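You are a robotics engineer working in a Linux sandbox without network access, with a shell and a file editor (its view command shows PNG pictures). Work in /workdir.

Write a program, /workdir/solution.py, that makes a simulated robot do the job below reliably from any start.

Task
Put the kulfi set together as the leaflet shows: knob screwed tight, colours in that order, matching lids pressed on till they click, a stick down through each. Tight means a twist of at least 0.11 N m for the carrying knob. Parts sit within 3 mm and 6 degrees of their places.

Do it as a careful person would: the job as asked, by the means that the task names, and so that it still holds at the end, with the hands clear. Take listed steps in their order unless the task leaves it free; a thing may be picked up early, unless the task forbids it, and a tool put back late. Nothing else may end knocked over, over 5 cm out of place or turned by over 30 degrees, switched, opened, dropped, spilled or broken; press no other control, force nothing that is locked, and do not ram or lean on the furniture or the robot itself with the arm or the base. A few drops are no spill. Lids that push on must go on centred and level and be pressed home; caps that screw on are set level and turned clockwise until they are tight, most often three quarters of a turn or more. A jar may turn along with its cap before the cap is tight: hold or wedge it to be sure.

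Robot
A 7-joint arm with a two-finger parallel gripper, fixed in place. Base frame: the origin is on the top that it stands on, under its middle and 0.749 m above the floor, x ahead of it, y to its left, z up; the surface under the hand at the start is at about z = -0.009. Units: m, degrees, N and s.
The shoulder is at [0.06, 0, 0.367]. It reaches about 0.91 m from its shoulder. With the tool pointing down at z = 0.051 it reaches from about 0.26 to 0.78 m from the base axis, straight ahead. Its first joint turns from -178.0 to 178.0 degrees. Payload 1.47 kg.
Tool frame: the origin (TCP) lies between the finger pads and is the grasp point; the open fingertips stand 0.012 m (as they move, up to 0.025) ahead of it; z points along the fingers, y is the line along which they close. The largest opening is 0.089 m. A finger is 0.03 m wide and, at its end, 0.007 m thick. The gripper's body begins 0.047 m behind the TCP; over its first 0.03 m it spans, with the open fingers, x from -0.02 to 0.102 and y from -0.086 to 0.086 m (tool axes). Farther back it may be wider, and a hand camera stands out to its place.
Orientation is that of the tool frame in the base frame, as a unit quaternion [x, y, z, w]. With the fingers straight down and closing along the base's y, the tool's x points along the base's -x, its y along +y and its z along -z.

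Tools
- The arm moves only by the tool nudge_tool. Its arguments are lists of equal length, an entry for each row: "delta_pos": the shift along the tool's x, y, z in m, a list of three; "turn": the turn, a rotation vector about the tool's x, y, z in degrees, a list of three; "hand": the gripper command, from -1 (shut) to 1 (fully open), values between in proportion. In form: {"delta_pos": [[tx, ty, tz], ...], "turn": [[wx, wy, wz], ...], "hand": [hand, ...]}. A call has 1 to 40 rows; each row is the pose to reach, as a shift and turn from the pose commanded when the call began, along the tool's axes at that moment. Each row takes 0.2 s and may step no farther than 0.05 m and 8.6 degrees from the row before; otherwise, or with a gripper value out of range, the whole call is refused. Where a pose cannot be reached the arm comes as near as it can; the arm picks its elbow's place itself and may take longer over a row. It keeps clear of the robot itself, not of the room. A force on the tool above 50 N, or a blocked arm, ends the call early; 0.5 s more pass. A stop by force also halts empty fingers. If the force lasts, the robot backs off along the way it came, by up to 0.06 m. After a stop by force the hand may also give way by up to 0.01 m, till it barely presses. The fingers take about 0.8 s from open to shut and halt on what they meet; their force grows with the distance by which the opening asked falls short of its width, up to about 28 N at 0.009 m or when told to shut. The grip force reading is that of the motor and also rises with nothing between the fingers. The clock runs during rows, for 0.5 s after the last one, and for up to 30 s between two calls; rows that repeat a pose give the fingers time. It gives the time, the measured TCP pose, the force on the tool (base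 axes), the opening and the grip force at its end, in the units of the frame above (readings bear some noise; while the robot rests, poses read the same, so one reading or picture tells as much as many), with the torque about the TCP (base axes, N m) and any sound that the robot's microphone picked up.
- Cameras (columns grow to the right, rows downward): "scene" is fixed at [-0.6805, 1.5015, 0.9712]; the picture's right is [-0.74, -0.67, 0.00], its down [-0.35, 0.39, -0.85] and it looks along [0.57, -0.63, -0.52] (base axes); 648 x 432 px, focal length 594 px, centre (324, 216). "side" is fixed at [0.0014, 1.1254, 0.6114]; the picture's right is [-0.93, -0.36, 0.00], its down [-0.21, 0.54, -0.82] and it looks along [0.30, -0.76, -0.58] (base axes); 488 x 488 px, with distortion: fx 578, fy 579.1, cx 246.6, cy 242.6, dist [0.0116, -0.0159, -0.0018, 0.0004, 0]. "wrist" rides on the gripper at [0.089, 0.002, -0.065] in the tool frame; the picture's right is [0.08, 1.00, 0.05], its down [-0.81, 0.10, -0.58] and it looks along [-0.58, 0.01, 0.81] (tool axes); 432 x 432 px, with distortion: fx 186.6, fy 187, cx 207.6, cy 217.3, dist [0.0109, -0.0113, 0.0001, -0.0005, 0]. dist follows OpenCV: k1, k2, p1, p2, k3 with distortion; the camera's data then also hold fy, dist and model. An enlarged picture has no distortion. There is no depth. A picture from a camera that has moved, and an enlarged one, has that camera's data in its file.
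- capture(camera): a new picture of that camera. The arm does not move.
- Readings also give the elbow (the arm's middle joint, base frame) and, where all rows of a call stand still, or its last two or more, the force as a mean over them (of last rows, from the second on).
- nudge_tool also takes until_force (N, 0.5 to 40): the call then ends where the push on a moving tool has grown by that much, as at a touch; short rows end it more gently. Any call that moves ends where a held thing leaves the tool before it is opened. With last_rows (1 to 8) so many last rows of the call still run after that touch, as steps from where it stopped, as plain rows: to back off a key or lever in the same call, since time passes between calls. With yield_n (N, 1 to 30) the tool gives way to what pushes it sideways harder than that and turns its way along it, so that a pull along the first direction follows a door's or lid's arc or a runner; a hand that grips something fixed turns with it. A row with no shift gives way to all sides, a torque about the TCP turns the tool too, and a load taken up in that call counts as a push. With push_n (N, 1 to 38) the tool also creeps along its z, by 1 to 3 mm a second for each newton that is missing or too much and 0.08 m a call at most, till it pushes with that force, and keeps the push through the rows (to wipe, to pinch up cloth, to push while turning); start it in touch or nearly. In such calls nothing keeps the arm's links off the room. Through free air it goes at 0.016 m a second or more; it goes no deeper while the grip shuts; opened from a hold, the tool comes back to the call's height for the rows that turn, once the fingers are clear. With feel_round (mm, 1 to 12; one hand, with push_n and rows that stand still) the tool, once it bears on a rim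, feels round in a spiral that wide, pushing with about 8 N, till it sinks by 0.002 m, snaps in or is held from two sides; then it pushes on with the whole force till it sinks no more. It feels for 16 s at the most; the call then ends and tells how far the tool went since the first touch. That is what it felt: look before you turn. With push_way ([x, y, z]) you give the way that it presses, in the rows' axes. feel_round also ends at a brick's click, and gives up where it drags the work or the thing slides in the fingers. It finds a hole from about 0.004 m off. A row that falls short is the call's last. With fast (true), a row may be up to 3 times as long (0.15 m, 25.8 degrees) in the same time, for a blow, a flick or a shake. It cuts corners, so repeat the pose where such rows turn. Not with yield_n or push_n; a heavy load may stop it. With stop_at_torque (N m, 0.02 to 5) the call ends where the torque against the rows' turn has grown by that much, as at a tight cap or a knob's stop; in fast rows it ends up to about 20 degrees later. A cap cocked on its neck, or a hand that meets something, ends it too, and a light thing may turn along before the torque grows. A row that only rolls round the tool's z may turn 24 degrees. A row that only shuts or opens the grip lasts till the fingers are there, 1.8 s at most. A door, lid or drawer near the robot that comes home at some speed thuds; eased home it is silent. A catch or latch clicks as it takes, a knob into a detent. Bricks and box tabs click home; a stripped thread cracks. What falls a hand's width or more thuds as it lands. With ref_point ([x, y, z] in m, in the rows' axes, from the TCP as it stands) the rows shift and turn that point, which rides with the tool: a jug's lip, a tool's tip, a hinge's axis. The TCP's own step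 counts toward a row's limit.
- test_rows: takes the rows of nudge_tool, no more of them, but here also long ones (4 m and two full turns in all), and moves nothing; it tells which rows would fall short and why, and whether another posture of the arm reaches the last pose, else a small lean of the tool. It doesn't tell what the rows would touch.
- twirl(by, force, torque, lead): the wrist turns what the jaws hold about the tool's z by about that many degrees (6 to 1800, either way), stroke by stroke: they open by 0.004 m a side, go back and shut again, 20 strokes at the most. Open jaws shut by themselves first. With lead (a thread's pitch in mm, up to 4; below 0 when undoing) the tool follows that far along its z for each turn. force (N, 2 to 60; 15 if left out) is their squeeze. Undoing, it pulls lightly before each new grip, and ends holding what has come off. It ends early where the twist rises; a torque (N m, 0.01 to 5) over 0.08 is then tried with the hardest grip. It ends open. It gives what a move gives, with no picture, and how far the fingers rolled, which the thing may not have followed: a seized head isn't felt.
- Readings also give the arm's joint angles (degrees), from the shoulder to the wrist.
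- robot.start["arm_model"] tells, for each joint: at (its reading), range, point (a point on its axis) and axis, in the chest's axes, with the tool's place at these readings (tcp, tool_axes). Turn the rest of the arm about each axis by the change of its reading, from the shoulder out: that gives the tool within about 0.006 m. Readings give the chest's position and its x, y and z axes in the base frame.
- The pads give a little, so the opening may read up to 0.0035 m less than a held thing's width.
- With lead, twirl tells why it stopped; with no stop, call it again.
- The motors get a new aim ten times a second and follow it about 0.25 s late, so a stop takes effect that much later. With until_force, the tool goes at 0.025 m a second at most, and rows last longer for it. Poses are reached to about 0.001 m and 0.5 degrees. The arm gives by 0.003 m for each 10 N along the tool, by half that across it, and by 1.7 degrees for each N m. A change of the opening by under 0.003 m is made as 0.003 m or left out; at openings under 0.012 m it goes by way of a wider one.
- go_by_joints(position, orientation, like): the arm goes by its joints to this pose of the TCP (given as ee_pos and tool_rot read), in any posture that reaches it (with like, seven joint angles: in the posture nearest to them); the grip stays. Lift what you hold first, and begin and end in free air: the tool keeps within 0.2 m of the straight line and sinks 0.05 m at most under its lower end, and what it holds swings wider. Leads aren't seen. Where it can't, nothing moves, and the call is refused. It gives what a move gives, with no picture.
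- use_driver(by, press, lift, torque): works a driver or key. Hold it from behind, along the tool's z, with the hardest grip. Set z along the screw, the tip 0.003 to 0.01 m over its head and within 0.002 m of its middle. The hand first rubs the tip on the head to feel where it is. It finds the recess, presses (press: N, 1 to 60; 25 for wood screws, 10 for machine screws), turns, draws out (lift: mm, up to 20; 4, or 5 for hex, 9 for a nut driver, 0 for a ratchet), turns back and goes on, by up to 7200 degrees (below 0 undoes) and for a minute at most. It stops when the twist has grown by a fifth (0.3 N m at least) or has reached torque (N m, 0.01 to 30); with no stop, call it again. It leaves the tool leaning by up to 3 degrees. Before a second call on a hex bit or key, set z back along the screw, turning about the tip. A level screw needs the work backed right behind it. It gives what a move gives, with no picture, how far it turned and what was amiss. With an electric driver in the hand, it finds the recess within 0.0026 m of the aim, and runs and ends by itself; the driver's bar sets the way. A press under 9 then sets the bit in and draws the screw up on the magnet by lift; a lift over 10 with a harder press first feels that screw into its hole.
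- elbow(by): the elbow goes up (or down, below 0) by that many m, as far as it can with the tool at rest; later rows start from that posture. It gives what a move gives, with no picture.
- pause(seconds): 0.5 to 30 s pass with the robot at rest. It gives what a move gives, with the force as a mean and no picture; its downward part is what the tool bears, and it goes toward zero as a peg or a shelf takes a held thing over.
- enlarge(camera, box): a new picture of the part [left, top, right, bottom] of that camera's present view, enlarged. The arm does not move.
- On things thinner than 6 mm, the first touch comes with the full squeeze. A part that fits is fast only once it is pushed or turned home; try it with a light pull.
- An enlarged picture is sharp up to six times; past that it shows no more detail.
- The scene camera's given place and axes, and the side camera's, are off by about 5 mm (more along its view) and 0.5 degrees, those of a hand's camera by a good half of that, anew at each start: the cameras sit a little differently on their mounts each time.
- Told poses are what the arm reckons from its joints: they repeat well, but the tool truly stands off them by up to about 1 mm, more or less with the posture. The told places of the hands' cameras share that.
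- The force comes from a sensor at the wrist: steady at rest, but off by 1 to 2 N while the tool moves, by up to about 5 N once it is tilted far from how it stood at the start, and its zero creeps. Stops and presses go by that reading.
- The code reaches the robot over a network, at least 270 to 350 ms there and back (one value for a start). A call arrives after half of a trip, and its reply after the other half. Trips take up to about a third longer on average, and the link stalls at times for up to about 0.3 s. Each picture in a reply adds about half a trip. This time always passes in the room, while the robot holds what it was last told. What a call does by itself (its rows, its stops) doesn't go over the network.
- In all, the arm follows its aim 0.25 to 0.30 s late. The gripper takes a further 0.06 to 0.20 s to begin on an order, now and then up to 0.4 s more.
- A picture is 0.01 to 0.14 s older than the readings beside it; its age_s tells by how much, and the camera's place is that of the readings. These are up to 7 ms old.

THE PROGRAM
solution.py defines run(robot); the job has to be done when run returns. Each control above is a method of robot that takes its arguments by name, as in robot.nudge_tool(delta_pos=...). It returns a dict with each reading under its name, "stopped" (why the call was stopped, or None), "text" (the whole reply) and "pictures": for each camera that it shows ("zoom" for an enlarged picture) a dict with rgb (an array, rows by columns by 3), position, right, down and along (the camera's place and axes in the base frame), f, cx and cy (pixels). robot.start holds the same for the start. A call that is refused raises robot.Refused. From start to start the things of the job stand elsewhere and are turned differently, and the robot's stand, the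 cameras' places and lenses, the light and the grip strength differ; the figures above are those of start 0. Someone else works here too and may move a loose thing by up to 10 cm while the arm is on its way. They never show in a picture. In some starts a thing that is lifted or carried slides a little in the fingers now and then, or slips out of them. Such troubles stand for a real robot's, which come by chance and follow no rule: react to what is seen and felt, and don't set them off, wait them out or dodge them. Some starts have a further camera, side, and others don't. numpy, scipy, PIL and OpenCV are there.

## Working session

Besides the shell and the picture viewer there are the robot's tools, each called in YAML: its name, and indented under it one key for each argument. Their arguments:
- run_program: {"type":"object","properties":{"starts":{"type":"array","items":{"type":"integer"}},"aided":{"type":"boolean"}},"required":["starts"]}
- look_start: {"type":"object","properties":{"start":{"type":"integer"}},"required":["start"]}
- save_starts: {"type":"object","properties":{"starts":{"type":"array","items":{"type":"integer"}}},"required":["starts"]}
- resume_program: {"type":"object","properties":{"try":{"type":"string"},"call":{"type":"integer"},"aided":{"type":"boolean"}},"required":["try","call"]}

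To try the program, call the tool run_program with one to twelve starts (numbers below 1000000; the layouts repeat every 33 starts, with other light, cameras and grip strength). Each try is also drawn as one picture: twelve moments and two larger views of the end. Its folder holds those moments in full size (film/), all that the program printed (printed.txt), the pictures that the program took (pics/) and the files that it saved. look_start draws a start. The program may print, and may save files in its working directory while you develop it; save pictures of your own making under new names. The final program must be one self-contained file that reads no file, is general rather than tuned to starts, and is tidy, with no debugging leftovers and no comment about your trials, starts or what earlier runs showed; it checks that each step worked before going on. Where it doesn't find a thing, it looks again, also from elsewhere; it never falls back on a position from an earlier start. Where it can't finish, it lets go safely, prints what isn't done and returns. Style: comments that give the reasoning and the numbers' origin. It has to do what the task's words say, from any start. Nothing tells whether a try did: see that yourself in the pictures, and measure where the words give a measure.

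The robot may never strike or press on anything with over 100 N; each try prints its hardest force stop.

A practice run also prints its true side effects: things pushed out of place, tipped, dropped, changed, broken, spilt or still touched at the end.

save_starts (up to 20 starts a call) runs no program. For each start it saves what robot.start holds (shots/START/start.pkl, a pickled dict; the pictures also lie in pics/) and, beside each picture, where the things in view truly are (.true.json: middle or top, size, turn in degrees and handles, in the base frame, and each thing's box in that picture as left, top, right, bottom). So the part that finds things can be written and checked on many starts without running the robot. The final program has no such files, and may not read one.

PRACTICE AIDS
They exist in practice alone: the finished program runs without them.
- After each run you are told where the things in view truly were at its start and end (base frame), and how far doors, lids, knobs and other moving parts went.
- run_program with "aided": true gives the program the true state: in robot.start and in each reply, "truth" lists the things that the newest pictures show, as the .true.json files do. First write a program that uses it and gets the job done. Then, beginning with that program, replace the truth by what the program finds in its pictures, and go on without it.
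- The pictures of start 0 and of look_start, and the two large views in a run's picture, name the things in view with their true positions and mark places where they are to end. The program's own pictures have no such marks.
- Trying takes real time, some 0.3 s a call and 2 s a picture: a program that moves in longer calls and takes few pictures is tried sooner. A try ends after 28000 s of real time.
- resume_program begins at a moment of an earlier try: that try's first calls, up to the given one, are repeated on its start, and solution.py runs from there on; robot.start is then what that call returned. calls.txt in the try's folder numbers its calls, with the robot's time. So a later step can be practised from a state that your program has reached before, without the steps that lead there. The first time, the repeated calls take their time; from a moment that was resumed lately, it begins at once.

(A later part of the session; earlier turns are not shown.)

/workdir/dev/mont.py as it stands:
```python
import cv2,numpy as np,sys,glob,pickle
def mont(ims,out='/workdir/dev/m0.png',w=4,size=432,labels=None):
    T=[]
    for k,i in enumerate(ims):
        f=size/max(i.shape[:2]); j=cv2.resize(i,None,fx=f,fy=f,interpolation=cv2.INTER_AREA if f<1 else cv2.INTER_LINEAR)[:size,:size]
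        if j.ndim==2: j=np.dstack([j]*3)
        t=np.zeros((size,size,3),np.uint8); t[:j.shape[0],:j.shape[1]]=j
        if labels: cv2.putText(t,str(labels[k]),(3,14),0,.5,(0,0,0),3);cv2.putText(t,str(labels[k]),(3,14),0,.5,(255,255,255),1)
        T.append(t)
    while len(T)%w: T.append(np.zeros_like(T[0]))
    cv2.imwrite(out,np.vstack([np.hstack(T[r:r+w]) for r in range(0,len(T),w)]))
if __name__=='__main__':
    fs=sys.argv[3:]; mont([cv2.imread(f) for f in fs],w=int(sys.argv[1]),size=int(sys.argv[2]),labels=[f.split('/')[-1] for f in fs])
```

run_program:
  starts: [0,1,2,3,4,5,6,7,8,9,12,20]
  aided: true

```text
start 0: the program ran to its end; ended at 17 s after 14 calls; force stops 0; side effects: none; picture: runs/008_start0/film.png
truly, at the start (base frame, m): kulfi stand middle [0.291, 0.36, 0.053], turned -104.0 degrees; yellow kulfi mould middle [0.271, 0.562, 0.044], turned -42.0 degrees; bamboo stick middle [0.399, 0.609, 0.074], turned -94.0 degrees; pink kulfi mould middle [0.272, 0.652, 0.044], turned -85.0 degrees; bamboo stick middle [0.365, 0.608, 0.074], turned -88.0 degrees; green kulfi mould middle [0.044, 0.678, 0.04], turned 31.0 degrees; bamboo stick middle [0.397, 0.654, 0.074], turned -69.0 degrees; yellow kulfi mould middle [0.165, 0.546, 0.044], turned 150.0 degrees; bamboo stick middle [0.358, 0.654, 0.074], turned -142.0 degrees; pink kulfi mould middle [0.264, 0.741, 0.044], turned 170.0 degrees; bamboo stick middle [0.395, 0.696, 0.074], turned -109.0 degrees; green kulfi mould middle [0.207, 0.683, 0.044], turned 68.0 degrees; bamboo stick middle [0.361, 0.697, 0.074], turned -88.0 degrees; carrying knob middle [0.351, 0.184, 0.013], turned 124.0 degrees; yellow mould lid middle [0.383, 0.037, 0.006], turned -131.0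 degrees; pink mould lid middle [0.306, 0.1, 0.006], turned 155.0 degrees
truly, at the end (base frame, m): kulfi stand middle [0.291, 0.36, 0.053], turned -104.0 degrees; yellow kulfi mould middle [0.271, 0.562, 0.044], turned -42.0 degrees; bamboo stick middle [0.399, 0.609, 0.074], turned -94.0 degrees; pink kulfi mould middle [0.272, 0.652, 0.044], turned -85.0 degrees; bamboo stick middle [0.365, 0.608, 0.074], turned -88.0 degrees; green kulfi mould middle [0.044, 0.678, 0.04], turned 31.0 degrees; bamboo stick middle [0.397, 0.654, 0.074], turned -69.0 degrees; yellow kulfi mould middle [0.165, 0.546, 0.044], turned 150.0 degrees; bamboo stick middle [0.358, 0.654, 0.074], turned -142.0 degrees; pink kulfi mould middle [0.264, 0.741, 0.044], turned 170.0 degrees; bamboo stick middle [0.395, 0.696, 0.074], turned -109.0 degrees; green kulfi mould middle [0.207, 0.683, 0.044], turned 68.0 degrees; bamboo stick middle [0.361, 0.697, 0.074], turned -88.0 degrees; carrying knob middle [0.351, 0.184, 0.013], turned 124.0 degrees; yellow mould lid middle [0.383, 0.037, 0.006], turned -131.0 degrees; pink mould lid middle [0.306, 0.1, 0.006], turned 155.0 degrees
go [-0.0237  0.4984  0.42  ] err [-0.1 -0.1 -0.6] [ 0.    0.11 -0.  ] [ 92.8   5.2   7.1  95.6  -0.6  79.3 -80. ] [0.0, -0.1, -0.2] None 1.3 0.8 None
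3.8 [102.4 -40.4   1.9 141.9   1.9  60.5  -1.7] None
6.1 [ 66.8 -40.1   2.2 141.8   2.3  60.6  -2.2] None
8.3 [ 31.  -40.2   2.9 141.7   2.9  60.8  -2.6] None
10.6 [ -4.4 -40.4   3.3 141.9   2.9  60.5  -2.6] None
13.5 [-38.1 -40.6   2.5 142.2   2.1  60.1  -1.9] None
-70 it found no way there; nothing moved
16.6 [-102.4  -40.5   -1.9  141.9   -1.9   60.7    1.7] None

start 1: the program ran to its end; ended at 21 s after 14 calls; force stops 0; side effects: none; picture: runs/008_start1/film.png
truly, at the start (base frame, m): kulfi stand middle [0.294, 0.12, 0.053], turned -90.0 degrees; pink kulfi mould middle [0.284, 0.292, 0.044], turned -31.0 degrees; bamboo stick middle [0.388, 0.341, 0.074], turned -130.0 degrees; green kulfi mould middle [0.047, 0.363, 0.04], turned -54.0 degrees; bamboo stick middle [0.36, 0.333, 0.074], turned -78.0 degrees; yellow kulfi mould middle [0.254, 0.375, 0.044], turned 168.0 degrees; bamboo stick middle [0.379, 0.385, 0.074], turned -132.0 degrees; pink kulfi mould middle [-0.051, 0.384, 0.04], turned -102.0 degrees; bamboo stick middle [0.351, 0.377, 0.074], turned -78.0 degrees; green kulfi mould middle [0.245, 0.473, 0.044], turned -56.0 degrees; bamboo stick middle [0.375, 0.428, 0.074], turned -78.0 degrees; yellow kulfi mould middle [0.169, 0.318, 0.044], turned -153.0 degrees; bamboo stick middle [0.341, 0.421, 0.074], turned -78.0 degrees; carrying knob middle [0.289, -0.126, 0.013], turned 172.0 degrees; pink mould lid middle [0.403, -0.159, 0.006], turned 163.0 degrees; green mould lid middle [0.369, -0.08, 0.006], turned -145.0 degrees
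truly, at the end (base frame, m): kulfi stand middle [0.294, 0.12, 0.053], turned -90.0 degrees; pink kulfi mould middle [0.284, 0.292, 0.044], turned -31.0 degrees; bamboo stick middle [0.388, 0.341, 0.074], turned -130.0 degrees; green kulfi mould middle [0.047, 0.363, 0.04], turned -54.0 degrees; bamboo stick middle [0.36, 0.333, 0.074], turned -78.0 degrees; yellow kulfi mould middle [0.254, 0.375, 0.044], turned 168.0 degrees; bamboo stick middle [0.379, 0.385, 0.074], turned -132.0 degrees; pink kulfi mould middle [-0.051, 0.384, 0.04], turned -102.0 degrees; bamboo stick middle [0.351, 0.377, 0.074], turned -78.0 degrees; green kulfi mould middle [0.245, 0.473, 0.044], turned -56.0 degrees; bamboo stick middle [0.375, 0.428, 0.074], turned -78.0 degrees; yellow kulfi mould middle [0.169, 0.318, 0.044], turned -153.0 degrees; bamboo stick middle [0.341, 0.421, 0.074], turned -78.0 degrees; carrying knob middle [0.289, -0.126, 0.013], turned 172.0 degrees; pink mould lid middle [0.403, -0.159, 0.006], turned 163.0 degrees; green mould lid middle [0.369, -0.08, 0.006], turned -145.0 degrees
go [0.5097 0.0278 0.42  ] err [-0.4  0.6  0.5] [-0.11 -0.11  0.  ] [ -87.2   31.1  109.3  106.5  -29.3   85.3 -152.4] [-0.1, 0.2, 0.0] None 1.8 1.1 None
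7.5 [102.5 -40.6   1.8 142.1   1.8  60.3  -1.6] None
10.1 [ 67.1 -40.4   2.1 142.    2.   60.4  -1.9] None
12.4 [ 30.9 -40.3   3.  141.9   2.9  60.5  -2.4] None
15.0 [ -4.3 -40.3   3.2 141.8   2.8  60.6  -2.4] None
17.3 [-38.  -40.4   2.2 142.1   2.1  60.1  -1.8] None
-70 it found no way there; nothing moved
20.6 [-102.4  -40.3   -2.1  142.    -1.7   60.3    1.3] None

start 2: the program ran to its end; ended at 18 s after 14 calls; force stops 0; side effects: none; picture: runs/008_start2/film.png
truly, at the start (base frame, m): kulfi stand middle [0.329, 0.154, 0.059], turned -62.0 degrees; green kulfi mould middle [0.022, 0.472, 0.046], turned -99.0 degrees; bamboo stick middle [0.396, 0.409, 0.079], turned -88.0 degrees; pink kulfi mould middle [0.27, 0.511, 0.05], turned -81.0 degrees; bamboo stick middle [0.362, 0.404, 0.079], turned -59.0 degrees; yellow kulfi mould middle [0.258, 0.447, 0.05], turned 177.0 degrees; bamboo stick middle [0.384, 0.455, 0.079], turned -128.0 degrees; green kulfi mould middle [0.296, 0.348, 0.05], turned 34.0 degrees; bamboo stick middle [0.354, 0.447, 0.079], turned -79.0 degrees; pink kulfi mould middle [0.178, 0.418, 0.05], turned -9.0 degrees; bamboo stick middle [0.377, 0.497, 0.079], turned -115.0 degrees; yellow kulfi mould middle [0.204, 0.351, 0.05], turned -173.0 degrees; bamboo stick middle [0.343, 0.492, 0.079], turned -115.0 degrees; carrying knob middle [0.264, -0.191, 0.019], turned 134.0 degrees; green mould lid middle [0.257, -0.076, 0.013], turned 153.0 degrees; pink mould lid middle [0.374, -0.036, 0.013], turned 47.0 degrees
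truly, at the end (base frame, m): kulfi stand middle [0.329, 0.154, 0.059], turned -62.0 degrees; green kulfi mould middle [0.022, 0.472, 0.046], turned -99.0 degrees; bamboo stick middle [0.396, 0.409, 0.079], turned -88.0 degrees; pink kulfi mould middle [0.27, 0.511, 0.05], turned -81.0 degrees; bamboo stick middle [0.362, 0.404, 0.079], turned -59.0 degrees; yellow kulfi mould middle [0.258, 0.447, 0.05], turned 177.0 degrees; bamboo stick middle [0.384, 0.455, 0.079], turned -128.0 degrees; green kulfi mould middle [0.296, 0.348, 0.05], turned 34.0 degrees; bamboo stick middle [0.354, 0.447, 0.079], turned -79.0 degrees; pink kulfi mould middle [0.178, 0.418, 0.05], turned -9.0 degrees; bamboo stick middle [0.377, 0.497, 0.079], turned -115.0 degrees; yellow kulfi mould middle [0.204, 0.351, 0.05], turned -173.0 degrees; bamboo stick middle [0.343, 0.492, 0.079], turned -115.0 degrees; carrying knob middle [0.264, -0.191, 0.019], turned 134.0 degrees; green mould lid middle [0.257, -0.076, 0.013], turned 153.0 degrees; pink mould lid middle [0.374, -0.036, 0.013], turned 47.0 degrees
go [0.3614 0.1557 0.42  ] err [-0.5  0.2  0.2] [-0.    0.   -0.11] [  58.7  -30.7  -23.9  127.4  -12.1   81.2 -140.4] [0.1, 0.2, -0.2] None 1.3 0.9 None
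5.1 [102.3 -40.3   2.1 141.8   1.8  60.6  -1.6] None
7.5 [ 67.2 -40.4   2.  142.    2.   60.4  -1.7] None
9.8 [ 31.  -40.5   2.8 142.1   3.   60.3  -2.8] None
12.1 [ -4.3 -40.3   3.3 141.8   2.9  60.6  -2.4] None
14.4 [-38.1 -40.4   2.4 141.9   2.1  60.4  -1.7] None
-70 it found no way there; nothing moved
17.8 [-102.4  -40.3   -2.1  141.9   -1.8   60.5    1.7] None

start 3: the program ran to its end; ended at 19 s after 14 calls; force stops 0; side effects: none; picture: runs/008_start3/film.png
truly, at the start (base frame, m): kulfi stand middle [0.259, -0.414, 0.051], turned 152.0 degrees; yellow kulfi mould middle [0.423, -0.438, 0.043], turned 35.0 degrees; bamboo stick middle [0.448, -0.528, 0.072], turned 168.0 degrees; pink kulfi mould middle [0.439, -0.333, 0.043], turned -88.0 degrees; bamboo stick middle [0.455, -0.495, 0.072], turned 168.0 degrees; green kulfi mould middle [0.678, -0.328, 0.039], turned 104.0 degrees; bamboo stick middle [0.492, -0.537, 0.072], turned 168.0 degrees; yellow kulfi mould middle [0.593, -0.364, 0.043], turned 5.0 degrees; bamboo stick middle [0.499, -0.504, 0.072], turned 168.0 degrees; pink kulfi mould middle [0.591, -0.439, 0.043], turned 51.0 degrees; bamboo stick middle [0.535, -0.546, 0.072], turned 168.0 degrees; green kulfi mould middle [0.484, -0.439, 0.043], turned -9.0 degrees; bamboo stick middle [0.542, -0.513, 0.072], turned 168.0 degrees; carrying knob middle [-0.079, -0.314, 0.012], turned 36.0 degrees; yellow mould lid middle [0.06, -0.439, 0.006], turned -157.0 degrees; pink mould lid middle [0.109, -0.292, 0.006], turned 102.0 degrees
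truly, at the end (base frame, m): kulfi stand middle [0.259, -0.414, 0.051], turned 152.0 degrees; yellow kulfi mould middle [0.423, -0.438, 0.043], turned 35.0 degrees; bamboo stick middle [0.448, -0.528, 0.072], turned 168.0 degrees; pink kulfi mould middle [0.439, -0.333, 0.043], turned -88.0 degrees; bamboo stick middle [0.455, -0.495, 0.072], turned 168.0 degrees; green kulfi mould middle [0.678, -0.328, 0.039], turned 104.0 degrees; bamboo stick middle [0.492, -0.537, 0.072], turned 168.0 degrees; yellow kulfi mould middle [0.593, -0.364, 0.043], turned 5.0 degrees; bamboo stick middle [0.499, -0.504, 0.072], turned 168.0 degrees; pink kulfi mould middle [0.591, -0.439, 0.043], turned 51.0 degrees; bamboo stick middle [0.535, -0.546, 0.072], turned 168.0 degrees; green kulfi mould middle [0.484, -0.439, 0.043], turned -9.0 degrees; bamboo stick middle [0.542, -0.513, 0.072], turned 168.0 degrees; carrying knob middle [-0.079, -0.314, 0.012], turned 36.0 degrees; yellow mould lid middle [0.06, -0.439, 0.006], turned -157.0 degrees; pink mould lid middle [0.109, -0.292, 0.006], turned 102.0 degrees
go [ 0.2189 -0.4424  0.42  ] err [0.  0.5 0. ] [0. 0. 0.] [-68.3  -2.   -1.9 103.9  -0.1  78.  109.8] [0.0, 0.2, 0.2] None 1.7 1.0 None
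5.0 [-102.4  -40.2   -2.   141.8   -1.8   60.6    1.5] None
-70 it found no way there; nothing moved
8.6 [-38.6 -40.5   3.1 142.    2.2  60.5  -1.7] None
11.2 [ -4.3 -40.5   3.4 142.1   2.9  60.3  -2.2] None
13.6 [ 30.6 -40.4   3.4 141.9   3.   60.5  -2.4] None
16.1 [ 66.7 -40.3   2.5 141.9   2.2  60.4  -1.9] None
18.4 [102.2 -40.1   2.3 141.8   1.8  60.6  -1.3] None

start 4: the program ran to its end; ended at 22 s after 14 calls; force stops 0; side effects: none; picture: runs/008_start4/film.png
truly, at the start (base frame, m): kulfi stand middle [0.437, 0.068, 0.065], turned -111.0 degrees; yellow kulfi mould middle [0.482, 0.277, 0.055], turned -169.0 degrees; bamboo stick middle [0.646, 0.218, 0.087], turned -166.0 degrees; pink kulfi mould middle [0.535, 0.425, 0.055], turned -20.0 degrees; bamboo stick middle [0.617, 0.232, 0.087], turned -121.0 degrees; green kulfi mould middle [0.492, 0.365, 0.055], turned 63.0 degrees; bamboo stick middle [0.67, 0.255, 0.087], turned -96.0 degrees; yellow kulfi mould middle [0.629, 0.366, 0.055], turned -150.0 degrees; bamboo stick middle [0.641, 0.271, 0.087], turned -134.0 degrees; pink kulfi mould middle [0.57, 0.326, 0.055], turned 110.0 degrees; bamboo stick middle [0.698, 0.295, 0.087], turned -121.0 degrees; green kulfi mould middle [0.553, 0.261, 0.055], turned -159.0 degrees; bamboo stick middle [0.666, 0.315, 0.087], turned -148.0 degrees; carrying knob middle [0.421, -0.111, 0.022], turned 133.0 degrees; yellow mould lid middle [0.189, -0.105, 0.015], turned 39.0 degrees; pink mould lid middle [0.265, -0.164, 0.015], turned 59.0 degrees
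truly, at the end (base frame, m): kulfi stand middle [0.437, 0.068, 0.065], turned -111.0 degrees; yellow kulfi mould middle [0.482, 0.277, 0.055], turned -169.0 degrees; bamboo stick middle [0.646, 0.218, 0.087], turned -166.0 degrees; pink kulfi mould middle [0.535, 0.425, 0.055], turned -20.0 degrees; bamboo stick middle [0.617, 0.232, 0.087], turned -121.0 degrees; green kulfi mould middle [0.492, 0.365, 0.055], turned 63.0 degrees; bamboo stick middle [0.67, 0.255, 0.087], turned -96.0 degrees; yellow kulfi mould middle [0.629, 0.366, 0.055], turned -150.0 degrees; bamboo stick middle [0.641, 0.271, 0.087], turned -134.0 degrees; pink kulfi mould middle [0.57, 0.326, 0.055], turned 110.0 degrees; bamboo stick middle [0.698, 0.295, 0.087], turned -121.0 degrees; green kulfi mould middle [0.553, 0.261, 0.055], turned -159.0 degrees; bamboo stick middle [0.666, 0.315, 0.087], turned -148.0 degrees; carrying knob middle [0.421, -0.111, 0.022], turned 133.0 degrees; yellow mould lid middle [0.189, -0.105, 0.015], turned 39.0 degrees; pink mould lid middle [0.265, -0.164, 0.015], turned 59.0 degrees
go [0.4539 0.026  0.42  ] err [-0.2  0.4  0.2] [-0.   -0.11 -0.11] [ -92.    46.2  122.2  115.7  -37.8   92.6 -141.7] [-0.1, -0.2, 0.1] None 1.6 0.9 None
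6.5 [102.5 -40.4   1.8 142.    1.8  60.3  -1.8] None
8.9 [ 67.2 -40.2   1.9 141.9   2.1  60.5  -1.9] None
11.3 [ 30.8 -40.3   3.2 141.9   2.8  60.5  -2.3] None
14.6 [ -4.3 -40.4   3.4 141.9   3.   60.3  -2.5] None
17.0 [-38.1 -40.5   2.2 142.    2.4  60.4  -1.9] None
-70 it found no way there; nothing moved
21.2 [-102.3  -40.1   -2.   141.8   -2.    60.6    1.8] None

start 5: the program ran to its end; ended at 20 s after 14 calls; force stops 0; side effects: none; picture: runs/008_start5/film.png
truly, at the start (base frame, m): kulfi stand middle [0.445, 0.049, 0.059], turned -129.0 degrees; pink kulfi mould middle [0.583, 0.183, 0.05], turned 119.0 degrees; bamboo stick middle [0.666, 0.101, 0.079], turned -162.0 degrees; green kulfi mould middle [0.5, 0.243, 0.05], turned 46.0 degrees; bamboo stick middle [0.654, 0.126, 0.079], turned -169.0 degrees; yellow kulfi mould middle [0.583, 0.264, 0.05], turned 138.0 degrees; bamboo stick middle [0.708, 0.111, 0.079], turned -162.0 degrees; pink kulfi mould middle [0.55, 0.429, 0.046], turned -153.0 degrees; bamboo stick middle [0.697, 0.14, 0.079], turned -128.0 degrees; green kulfi mould middle [0.659, 0.208, 0.05], turned -29.0 degrees; bamboo stick middle [0.746, 0.123, 0.079], turned -146.0 degrees; yellow kulfi mould middle [0.699, 0.257, 0.05], turned -42.0 degrees; bamboo stick middle [0.737, 0.159, 0.079], turned -162.0 degrees; carrying knob middle [0.225, -0.255, 0.021], turned 39.0 degrees; pink mould lid middle [0.304, -0.144, 0.015], turned -113.0 degrees; green mould lid middle [0.192, -0.12, 0.015], turned -154.0 degrees
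truly, at the end (base frame, m): kulfi stand middle [0.445, 0.049, 0.059], turned -129.0 degrees; pink kulfi mould middle [0.583, 0.183, 0.05], turned 119.0 degrees; bamboo stick middle [0.666, 0.101, 0.079], turned -162.0 degrees; green kulfi mould middle [0.5, 0.243, 0.05], turned 46.0 degrees; bamboo stick middle [0.654, 0.126, 0.079], turned -169.0 degrees; yellow kulfi mould middle [0.583, 0.264, 0.05], turned 138.0 degrees; bamboo stick middle [0.708, 0.111, 0.079], turned -162.0 degrees; pink kulfi mould middle [0.55, 0.429, 0.046], turned -153.0 degrees; bamboo stick middle [0.697, 0.14, 0.079], turned -128.0 degrees; green kulfi mould middle [0.659, 0.208, 0.05], turned -29.0 degrees; bamboo stick middle [0.746, 0.123, 0.079], turned -146.0 degrees; yellow kulfi mould middle [0.699, 0.257, 0.05], turned -42.0 degrees; bamboo stick middle [0.737, 0.159, 0.079], turned -162.0 degrees; carrying knob middle [0.225, -0.255, 0.021], turned 39.0 degrees; pink mould lid middle [0.304, -0.144, 0.015], turned -113.0 degrees; green mould lid middle [0.192, -0.12, 0.015], turned -154.0 degrees
go [0.4291 0.3169 0.42  ] err [ 0.   0.1 -0.6] [0. 0. 0.] [  33.1    1.5    7.7  100.    -0.2   78.6 -139. ] [-0.2, 0.2, -0.6] None 1.4 1.0 None
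5.2 [102.4 -40.1   2.2 141.8   1.6  60.6  -1.2] None
7.6 [ 66.9 -40.4   2.3 142.    2.1  60.3  -2.1] None
10.0 [ 31.  -40.4   2.9 142.    2.9  60.3  -2.7] None
13.0 [  4.5 -40.3  -3.3 141.8  -3.1  60.6   2.8] None
15.4 [-38.1 -40.4   2.4 141.9   2.3  60.7  -1.8] None
-70 it found no way there; nothing moved
19.5 [-102.3  -40.6   -2.1  142.2   -1.7   60.3    1.2] None

start 6: the program ran to its end; ended at 19 s after 14 calls; force stops 0; side effects: none; picture: runs/008_start6/film.png
truly, at the start (base frame, m): kulfi stand middle [0.268, 0.171, 0.057], turned -67.0 degrees; yellow kulfi mould middle [0.297, 0.422, 0.048], turned -62.0 degrees; bamboo stick middle [0.419, 0.36, 0.079], turned -81.0 degrees; green kulfi mould middle [0.103, 0.475, 0.044], turned -143.0 degrees; bamboo stick middle [0.385, 0.364, 0.078], turned -114.0 degrees; pink kulfi mould middle [0.301, 0.323, 0.048], turned -65.0 degrees; bamboo stick middle [0.424, 0.406, 0.079], turned -101.0 degrees; yellow kulfi mould middle [0.229, 0.316, 0.048], turned -135.0 degrees; bamboo stick middle [0.39, 0.413, 0.079], turned -101.0 degrees; green kulfi mould middle [0.338, 0.489, 0.048], turned -83.0 degrees; bamboo stick middle [0.437, 0.451, 0.079], turned -101.0 degrees; pink kulfi mould middle [0.232, 0.568, 0.044], turned 156.0 degrees; bamboo stick middle [0.4, 0.457, 0.079], turned -62.0 degrees; carrying knob middle [0.368, -0.063, 0.016], turned 143.0 degrees; yellow mould lid middle [0.22, -0.006, 0.009], turned 153.0 degrees; green mould lid middle [0.376, -0.124, 0.009], turned -89.0 degrees
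truly, at the end (base frame, m): kulfi stand middle [0.268, 0.171, 0.057], turned -67.0 degrees; yellow kulfi mould middle [0.297, 0.422, 0.048], turned -62.0 degrees; bamboo stick middle [0.419, 0.36, 0.079], turned -81.0 degrees; green kulfi mould middle [0.103, 0.475, 0.044], turned -143.0 degrees; bamboo stick middle [0.385, 0.364, 0.078], turned -114.0 degrees; pink kulfi mould middle [0.301, 0.323, 0.048], turned -65.0 degrees; bamboo stick middle [0.424, 0.406, 0.079], turned -101.0 degrees; yellow kulfi mould middle [0.229, 0.316, 0.048], turned -135.0 degrees; bamboo stick middle [0.39, 0.413, 0.079], turned -101.0 degrees; green kulfi mould middle [0.338, 0.489, 0.048], turned -83.0 degrees; bamboo stick middle [0.437, 0.451, 0.079], turned -101.0 degrees; pink kulfi mould middle [0.232, 0.568, 0.044], turned 156.0 degrees; bamboo stick middle [0.4, 0.457, 0.079], turned -62.0 degrees; carrying knob middle [0.368, -0.063, 0.016], turned 143.0 degrees; yellow mould lid middle [0.22, -0.006, 0.009], turned 153.0 degrees; green mould lid middle [0.376, -0.124, 0.009], turned -89.0 degrees
go [0.3726 0.1203 0.42  ] err [0.  0.  0.4] [-0.11 -0.11  0.  ] [  65.5  -35.3  -32.8  127.4  -18.4   83.6 -140.1] [0.0, -0.6, -0.1] None 1.6 1.1 None
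5.3 [102.3 -40.5   2.1 142.2   1.8  60.1  -1.7] None
7.7 [ 67.1 -40.4   2.1 141.9   2.   60.5  -1.8] None
10.0 [ 31.  -40.5   2.8 142.1   2.9  60.2  -2.6] None
12.3 [ -4.3 -40.6   3.1 142.2   3.2  60.3  -2.8] None
14.7 [-38.3 -40.4   2.4 142.1   2.3  60.3  -2.2] None
-70 it found no way there; nothing moved
18.1 [-102.3  -40.2   -2.1  141.9   -1.8   60.4    1.3] None

start 7: the program ran to its end; ended at 19 s after 14 calls; force stops 0; side effects: none; picture: runs/008_start7/film.png
truly, at the start (base frame, m): kulfi stand middle [0.179, 0.237, 0.057], turned -58.0 degrees; green kulfi mould middle [-0.166, 0.49, 0.044], turned -51.0 degrees; bamboo stick middle [0.139, 0.478, 0.077], turned -70.0 degrees; yellow kulfi mould middle [0.034, 0.453, 0.048], turned -76.0 degrees; bamboo stick middle [0.108, 0.464, 0.077], turned -62.0 degrees; pink kulfi mould middle [0.074, 0.383, 0.048], turned -118.0 degrees; bamboo stick middle [0.121, 0.521, 0.077], turned -35.0 degrees; green kulfi mould middle [0.003, 0.509, 0.048], turned -134.0 degrees; bamboo stick middle [0.088, 0.503, 0.077], turned -62.0 degrees; yellow kulfi mould middle [0.026, 0.326, 0.048], turned 166.0 degrees; bamboo stick middle [0.099, 0.557, 0.077], turned -30.0 degrees; pink kulfi mould middle [-0.127, 0.382, 0.044], turned 177.0 degrees; bamboo stick middle [0.07, 0.546, 0.077], turned -131.0 degrees; carrying knob middle [0.403, 0.147, 0.017], turned -109.0 degrees; green mould lid middle [0.478, -0.007, 0.011], turned 112.0 degrees; yellow mould lid middle [0.388, -0.001, 0.011], turned -134.0 degrees
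truly, at the end (base frame, m): kulfi stand middle [0.179, 0.237, 0.057], turned -58.0 degrees; green kulfi mould middle [-0.166, 0.49, 0.044], turned -51.0 degrees; bamboo stick middle [0.139, 0.478, 0.077], turned -70.0 degrees; yellow kulfi mould middle [0.034, 0.453, 0.048], turned -76.0 degrees; bamboo stick middle [0.108, 0.464, 0.077], turned -62.0 degrees; pink kulfi mould middle [0.074, 0.383, 0.048], turned -118.0 degrees; bamboo stick middle [0.121, 0.521, 0.077], turned -35.0 degrees; green kulfi mould middle [0.003, 0.509, 0.048], turned -134.0 degrees; bamboo stick middle [0.088, 0.503, 0.077], turned -62.0 degrees; yellow kulfi mould middle [0.026, 0.326, 0.048], turned 166.0 degrees; bamboo stick middle [0.099, 0.557, 0.077], turned -30.0 degrees; pink kulfi mould middle [-0.127, 0.382, 0.044], turned 177.0 degrees; bamboo stick middle [0.07, 0.546, 0.077], turned -131.0 degrees; carrying knob middle [0.403, 0.147, 0.017], turned -109.0 degrees; green mould lid middle [0.478, -0.007, 0.011], turned 112.0 degrees; yellow mould lid middle [0.388, -0.001, 0.011], turned -134.0 degrees
go [0.3922 0.1296 0.42  ] err [-0.2  0.2  0.3] [-0.11  0.    0.  ] [  70.6  -32.2  -37.6  124.1  -19.    82.7 -140. ] [0.0, 0.1, -0.3] None 1.5 1.0 None
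5.3 [102.3 -40.5   2.3 142.1   1.8  60.3  -1.4] None
7.7 [ 67.  -40.4   2.2 142.    2.2  60.4  -1.9] None
10.0 [ 30.9 -40.4   3.  142.    2.8  60.4  -2.4] None
12.3 [ -4.3 -40.6   3.1 142.2   3.1  60.3  -2.5] None
14.8 [-38.2 -40.5   2.2 142.1   2.4  60.2  -2.3] None
-70 it found no way there; nothing moved
18.1 [-102.6  -40.2   -2.1  141.8   -1.4   60.5    1. ] None

start 8: the program ran to its end; ended at 18 s after 14 calls; force stops 0; side effects: none; picture: runs/008_start8/film.png
truly, at the start (base frame, m): kulfi stand middle [0.255, 0.191, 0.063], turned -88.0 degrees; green kulfi mould middle [0.063, 0.551, 0.053], turned 15.0 degrees; bamboo stick middle [0.289, 0.431, 0.085], turned -79.0 degrees; pink kulfi mould middle [0.13, 0.525, 0.053], turned -9.0 degrees; bamboo stick middle [0.248, 0.427, 0.085], turned -110.0 degrees; yellow kulfi mould middle [0.147, 0.454, 0.053], turned 11.0 degrees; bamboo stick middle [0.28, 0.478, 0.085], turned -49.0 degrees; green kulfi mould middle [0.114, 0.366, 0.053], turned -65.0 degrees; bamboo stick middle [0.245, 0.468, 0.085], turned -96.0 degrees; pink kulfi mould middle [0.045, 0.487, 0.053], turned -164.0 degrees; bamboo stick middle [0.27, 0.525, 0.085], turned -77.0 degrees; yellow kulfi mould middle [0.178, 0.367, 0.053], turned 142.0 degrees; bamboo stick middle [0.234, 0.518, 0.085], turned -56.0 degrees; carrying knob middle [0.364, -0.015, 0.02], turned 99.0 degrees; green mould lid middle [0.177, 0.034, 0.013], turned 42.0 degrees; pink mould lid middle [0.201, -0.066, 0.013], turned -117.0 degrees
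truly, at the end (base frame, m): kulfi stand middle [0.255, 0.191, 0.063], turned -88.0 degrees; green kulfi mould middle [0.063, 0.551, 0.053], turned 15.0 degrees; bamboo stick middle [0.289, 0.431, 0.085], turned -79.0 degrees; pink kulfi mould middle [0.13, 0.525, 0.053], turned -9.0 degrees; bamboo stick middle [0.248, 0.427, 0.085], turned -110.0 degrees; yellow kulfi mould middle [0.147, 0.454, 0.053], turned 11.0 degrees; bamboo stick middle [0.28, 0.478, 0.085], turned -49.0 degrees; green kulfi mould middle [0.114, 0.366, 0.053], turned -65.0 degrees; bamboo stick middle [0.245, 0.468, 0.085], turned -96.0 degrees; pink kulfi mould middle [0.045, 0.487, 0.053], turned -164.0 degrees; bamboo stick middle [0.27, 0.525, 0.085], turned -77.0 degrees; yellow kulfi mould middle [0.178, 0.367, 0.053], turned 142.0 degrees; bamboo stick middle [0.234, 0.518, 0.085], turned -56.0 degrees; carrying knob middle [0.364, -0.015, 0.02], turned 99.0 degrees; green mould lid middle [0.177, 0.034, 0.013], turned 42.0 degrees; pink mould lid middle [0.201, -0.066, 0.013], turned -117.0 degrees
go [-0.0338  0.4433  0.42  ] err [-0.1 -0.6 -0.5] [0. 0. 0.] [ 94.9  -5.3   6.8 107.6   0.6  77.7 -78.6] [0.0, -0.1, -0.1] None 1.4 0.8 None
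4.0 [102.4 -40.3   2.  141.9   1.7  60.4  -1.4] None
6.2 [ 67.2 -40.3   1.8 141.8   2.1  60.6  -1.8] None
8.4 [ 31.1 -40.4   2.9 142.    2.7  60.5  -2.6] None
10.6 [ -3.9 -40.6   2.8 142.2   2.9  60.2  -2.6] None
13.7 [-38.2 -40.2   2.5 141.8   2.2  60.7  -1.9] None
-70 it found no way there; nothing moved
17.6 [-102.1  -40.3   -2.1  141.9   -1.8   60.5    1.5] None

start 9: the program ran to its end; ended at 18 s after 14 calls; force stops 0; side effects: none; picture: runs/008_start9/film.png
truly, at the start (base frame, m): kulfi stand middle [0.309, 0.135, 0.055], turned -97.0 degrees; yellow kulfi mould middle [0.266, 0.339, 0.046], turned 154.0 degrees; bamboo stick middle [0.393, 0.354, 0.076], turned -99.0 degrees; pink kulfi mould middle [0.203, 0.346, 0.046], turned -44.0 degrees; bamboo stick middle [0.359, 0.363, 0.076], turned -99.0 degrees; green kulfi mould middle [0.11, 0.534, 0.042], turned 128.0 degrees; bamboo stick middle [0.396, 0.403, 0.076], turned -95.0 degrees; yellow kulfi mould middle [0.279, 0.521, 0.046], turned -30.0 degrees; bamboo stick middle [0.366, 0.408, 0.076], turned -99.0 degrees; pink kulfi mould middle [0.025, 0.414, 0.042], turned -161.0 degrees; bamboo stick middle [0.402, 0.446, 0.076], turned -130.0 degrees; green kulfi mould middle [0.309, 0.415, 0.046], turned 15.0 degrees; bamboo stick middle [0.372, 0.449, 0.076], turned -99.0 degrees; carrying knob middle [0.369, -0.074, 0.015], turned -163.0 degrees; yellow mould lid middle [0.297, -0.22, 0.009], turned -45.0 degrees; pink mould lid middle [0.372, -0.187, 0.009], turned 152.0 degrees
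truly, at the end (base frame, m): kulfi stand middle [0.309, 0.135, 0.055], turned -97.0 degrees; yellow kulfi mould middle [0.266, 0.339, 0.046], turned 154.0 degrees; bamboo stick middle [0.393, 0.354, 0.076], turned -99.0 degrees; pink kulfi mould middle [0.203, 0.346, 0.046], turned -44.0 degrees; bamboo stick middle [0.359, 0.363, 0.076], turned -99.0 degrees; green kulfi mould middle [0.11, 0.534, 0.042], turned 128.0 degrees; bamboo stick middle [0.396, 0.403, 0.076], turned -95.0 degrees; yellow kulfi mould middle [0.279, 0.521, 0.046], turned -30.0 degrees; bamboo stick middle [0.366, 0.408, 0.076], turned -99.0 degrees; pink kulfi mould middle [0.025, 0.414, 0.042], turned -161.0 degrees; bamboo stick middle [0.402, 0.446, 0.076], turned -130.0 degrees; green kulfi mould middle [0.309, 0.415, 0.046], turned 15.0 degrees; bamboo stick middle [0.372, 0.449, 0.076], turned -99.0 degrees; carrying knob middle [0.369, -0.074, 0.015], turned -163.0 degrees; yellow mould lid middle [0.297, -0.22, 0.009], turned -45.0 degrees; pink mould lid middle [0.372, -0.187, 0.009], turned 152.0 degrees
go [0.2394 0.2897 0.42  ] err [-0.4 -0.1 -0.5] [0.   0.11 0.  ] [  51.   -27.2    5.7  127.4    2.7   79.7 -124.4] [0.2, -0.1, -0.5] None 1.5 1.0 None
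5.1 [102.2 -40.4   2.3 141.9   1.8  60.4  -1.4] None
7.3 [ 66.9 -40.2   2.2 141.8   2.2  60.5  -1.9] None
9.7 [ 30.8 -40.4   3.1 142.    2.9  60.5  -2.5] None
11.9 [ -4.5 -40.4   3.3 141.8   3.2  60.5  -2.7] None
14.1 [-38.  -40.4   2.1 142.    2.1  60.4  -1.9] None
-70 it found no way there; nothing moved
17.3 [-102.6  -40.4   -2.   142.    -1.5   60.4    1.3] None

start 12: the program ran to its end; ended at 18 s after 14 calls; force stops 0; side effects: none; picture: runs/008_start12/film.png
truly, at the start (base frame, m): kulfi stand middle [0.298, -0.367, 0.059], turned 135.0 degrees; green kulfi mould middle [0.741, -0.239, 0.046], turned 7.0 degrees; bamboo stick middle [0.599, -0.5, 0.08], turned -14.0 degrees; yellow kulfi mould middle [0.477, -0.378, 0.05], turned 168.0 degrees; bamboo stick middle [0.596, -0.529, 0.08], turned -6.0 degrees; pink kulfi mould middle [0.515, -0.294, 0.05], turned 112.0 degrees; bamboo stick middle [0.556, -0.49, 0.08], turned -6.0 degrees; green kulfi mould middle [0.643, -0.344, 0.05], turned 115.0 degrees; bamboo stick middle [0.552, -0.524, 0.08], turned -6.0 degrees; yellow kulfi mould middle [0.629, -0.433, 0.05], turned -108.0 degrees; bamboo stick middle [0.512, -0.486, 0.08], turned -6.0 degrees; pink kulfi mould middle [0.581, -0.385, 0.05], turned -162.0 degrees; bamboo stick middle [0.508, -0.519, 0.08], turned -6.0 degrees; carrying knob middle [-0.087, -0.27, 0.019], turned 138.0 degrees; green mould lid middle [-0.079, -0.175, 0.013], turned -39.0 degrees; yellow mould lid middle [-0.062, -0.343, 0.013], turned -163.0 degrees
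truly, at the end (base frame, m): kulfi stand middle [0.298, -0.367, 0.059], turned 135.0 degrees; green kulfi mould middle [0.741, -0.239, 0.046], turned 7.0 degrees; bamboo stick middle [0.599, -0.5, 0.08], turned -14.0 degrees; yellow kulfi mould middle [0.477, -0.378, 0.05], turned 168.0 degrees; bamboo stick middle [0.596, -0.529, 0.08], turned -6.0 degrees; pink kulfi mould middle [0.515, -0.294, 0.05], turned 112.0 degrees; bamboo stick middle [0.556, -0.49, 0.08], turned -6.0 degrees; green kulfi mould middle [0.643, -0.344, 0.05], turned 115.0 degrees; bamboo stick middle [0.552, -0.524, 0.08], turned -6.0 degrees; yellow kulfi mould middle [0.629, -0.433, 0.05], turned -108.0 degrees; bamboo stick middle [0.512, -0.486, 0.08], turned -6.0 degrees; pink kulfi mould middle [0.581, -0.385, 0.05], turned -162.0 degrees; bamboo stick middle [0.508, -0.519, 0.08], turned -6.0 degrees; carrying knob middle [-0.087, -0.27, 0.019], turned 138.0 degrees; green mould lid middle [-0.079, -0.175, 0.013], turned -39.0 degrees; yellow mould lid middle [-0.062, -0.343, 0.013], turned -163.0 degrees
go [ 0.0897 -0.3749  0.42  ] err [0.3 0.6 0. ] [0.11 0.   0.11] [-89.1 -20.3   3.1 121.9   1.1  78.3  93.6] [0.0, 0.0, 0.1] None 1.3 0.9 None
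4.3 [-102.5  -40.3   -1.9  141.9   -1.8   60.4    1.6] None
-70 it found no way there; nothing moved
7.9 [-38.8 -40.4   3.  142.    2.6  60.4  -2.1] None
10.2 [ -4.6 -40.2   3.7 141.6   3.   60.8  -2.2] None
12.7 [ 30.8 -40.4   3.3 142.    2.9  60.4  -2.5] None
15.3 [ 67.1 -40.2   2.4 141.8   1.9  60.5  -1.5] None
17.7 [102.5 -40.6   2.1 142.1   1.6  60.3  -1.4] None

start 20: the program ran to its end; ended at 18 s after 14 calls; force stops 0; side effects: none; picture: runs/008_start20/film.png
truly, at the start (base frame, m): kulfi stand middle [0.248, 0.107, 0.064], turned -84.0 degrees; pink kulfi mould middle [0.252, 0.265, 0.053], turned 133.0 degrees; bamboo stick middle [0.334, 0.34, 0.086], turned -61.0 degrees; green kulfi mould middle [0.133, 0.259, 0.053], turned -47.0 degrees; bamboo stick middle [0.296, 0.333, 0.086], turned -77.0 degrees; yellow kulfi mould middle [0.187, 0.35, 0.053], turned -52.0 degrees; bamboo stick middle [0.321, 0.39, 0.086], turned -77.0 degrees; pink kulfi mould middle [0.019, 0.363, 0.05], turned -49.0 degrees; bamboo stick middle [0.29, 0.379, 0.086], turned -89.0 degrees; green kulfi mould middle [0.181, 0.444, 0.053], turned -112.0 degrees; bamboo stick middle [0.314, 0.437, 0.086], turned -40.0 degrees; yellow kulfi mould middle [0.095, 0.414, 0.053], turned 128.0 degrees; bamboo stick middle [0.278, 0.428, 0.086], turned -78.0 degrees; carrying knob middle [0.28, -0.069, 0.02], turned -48.0 degrees; pink mould lid middle [0.38, -0.15, 0.013], turned 150.0 degrees; green mould lid middle [0.209, -0.116, 0.013], turned 1.0 degrees
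truly, at the end (base frame, m): kulfi stand middle [0.248, 0.107, 0.064], turned -84.0 degrees; pink kulfi mould middle [0.252, 0.265, 0.053], turned 133.0 degrees; bamboo stick middle [0.334, 0.34, 0.086], turned -61.0 degrees; green kulfi mould middle [0.133, 0.259, 0.053], turned -47.0 degrees; bamboo stick middle [0.296, 0.333, 0.086], turned -77.0 degrees; yellow kulfi mould middle [0.187, 0.35, 0.053], turned -52.0 degrees; bamboo stick middle [0.321, 0.39, 0.086], turned -77.0 degrees; pink kulfi mould middle [0.019, 0.363, 0.05], turned -49.0 degrees; bamboo stick middle [0.29, 0.379, 0.086], turned -89.0 degrees; green kulfi mould middle [0.181, 0.444, 0.053], turned -112.0 degrees; bamboo stick middle [0.314, 0.437, 0.086], turned -40.0 degrees; yellow kulfi mould middle [0.095, 0.414, 0.053], turned 128.0 degrees; bamboo stick middle [0.278, 0.428, 0.086], turned -78.0 degrees; carrying knob middle [0.28, -0.069, 0.02], turned -48.0 degrees; pink mould lid middle [0.38, -0.15, 0.013], turned 150.0 degrees; green mould lid middle [0.209, -0.116, 0.013], turned 1.0 degrees
go [0.4577 0.2752 0.42  ] err [-0.4  0.2 -0.1] [0. 0. 0.] [  17.8    0.7   17.   100.9   -0.2   78.4 -145. ] [0.4, 0.3, -0.3] None 1.6 1.0 None
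5.4 [102.3 -40.5   2.1 142.2   1.8  60.3  -1.6] None
7.6 [ 66.8 -40.3   2.2 141.9   2.4  60.4  -2.2] None
9.8 [ 30.6 -40.4   3.2 141.9   3.1  60.6  -2.6] None
12.0 [ -4.4 -40.3   3.2 142.    3.   60.4  -2.6] None
14.3 [-38.  -40.6   2.2 142.1   2.   60.3  -1.7] None
-70 it found no way there; nothing moved
17.4 [-102.4  -40.3   -2.1  141.8   -1.6   60.5    1.1] None
```

```bash
cd /workdir/runs; ls; python3 ../dev/mont.py 7 280 0*_start{3,4,7,9,20}/pics/*zoom.png
```

```text
003_start7
004_start2
005_start1
006_start1
007_start1
008_start0
008_start1
008_start12
008_start2
008_start20
008_start3
008_start4
008_start5
008_start6
008_start7
008_start8
008_start9
```

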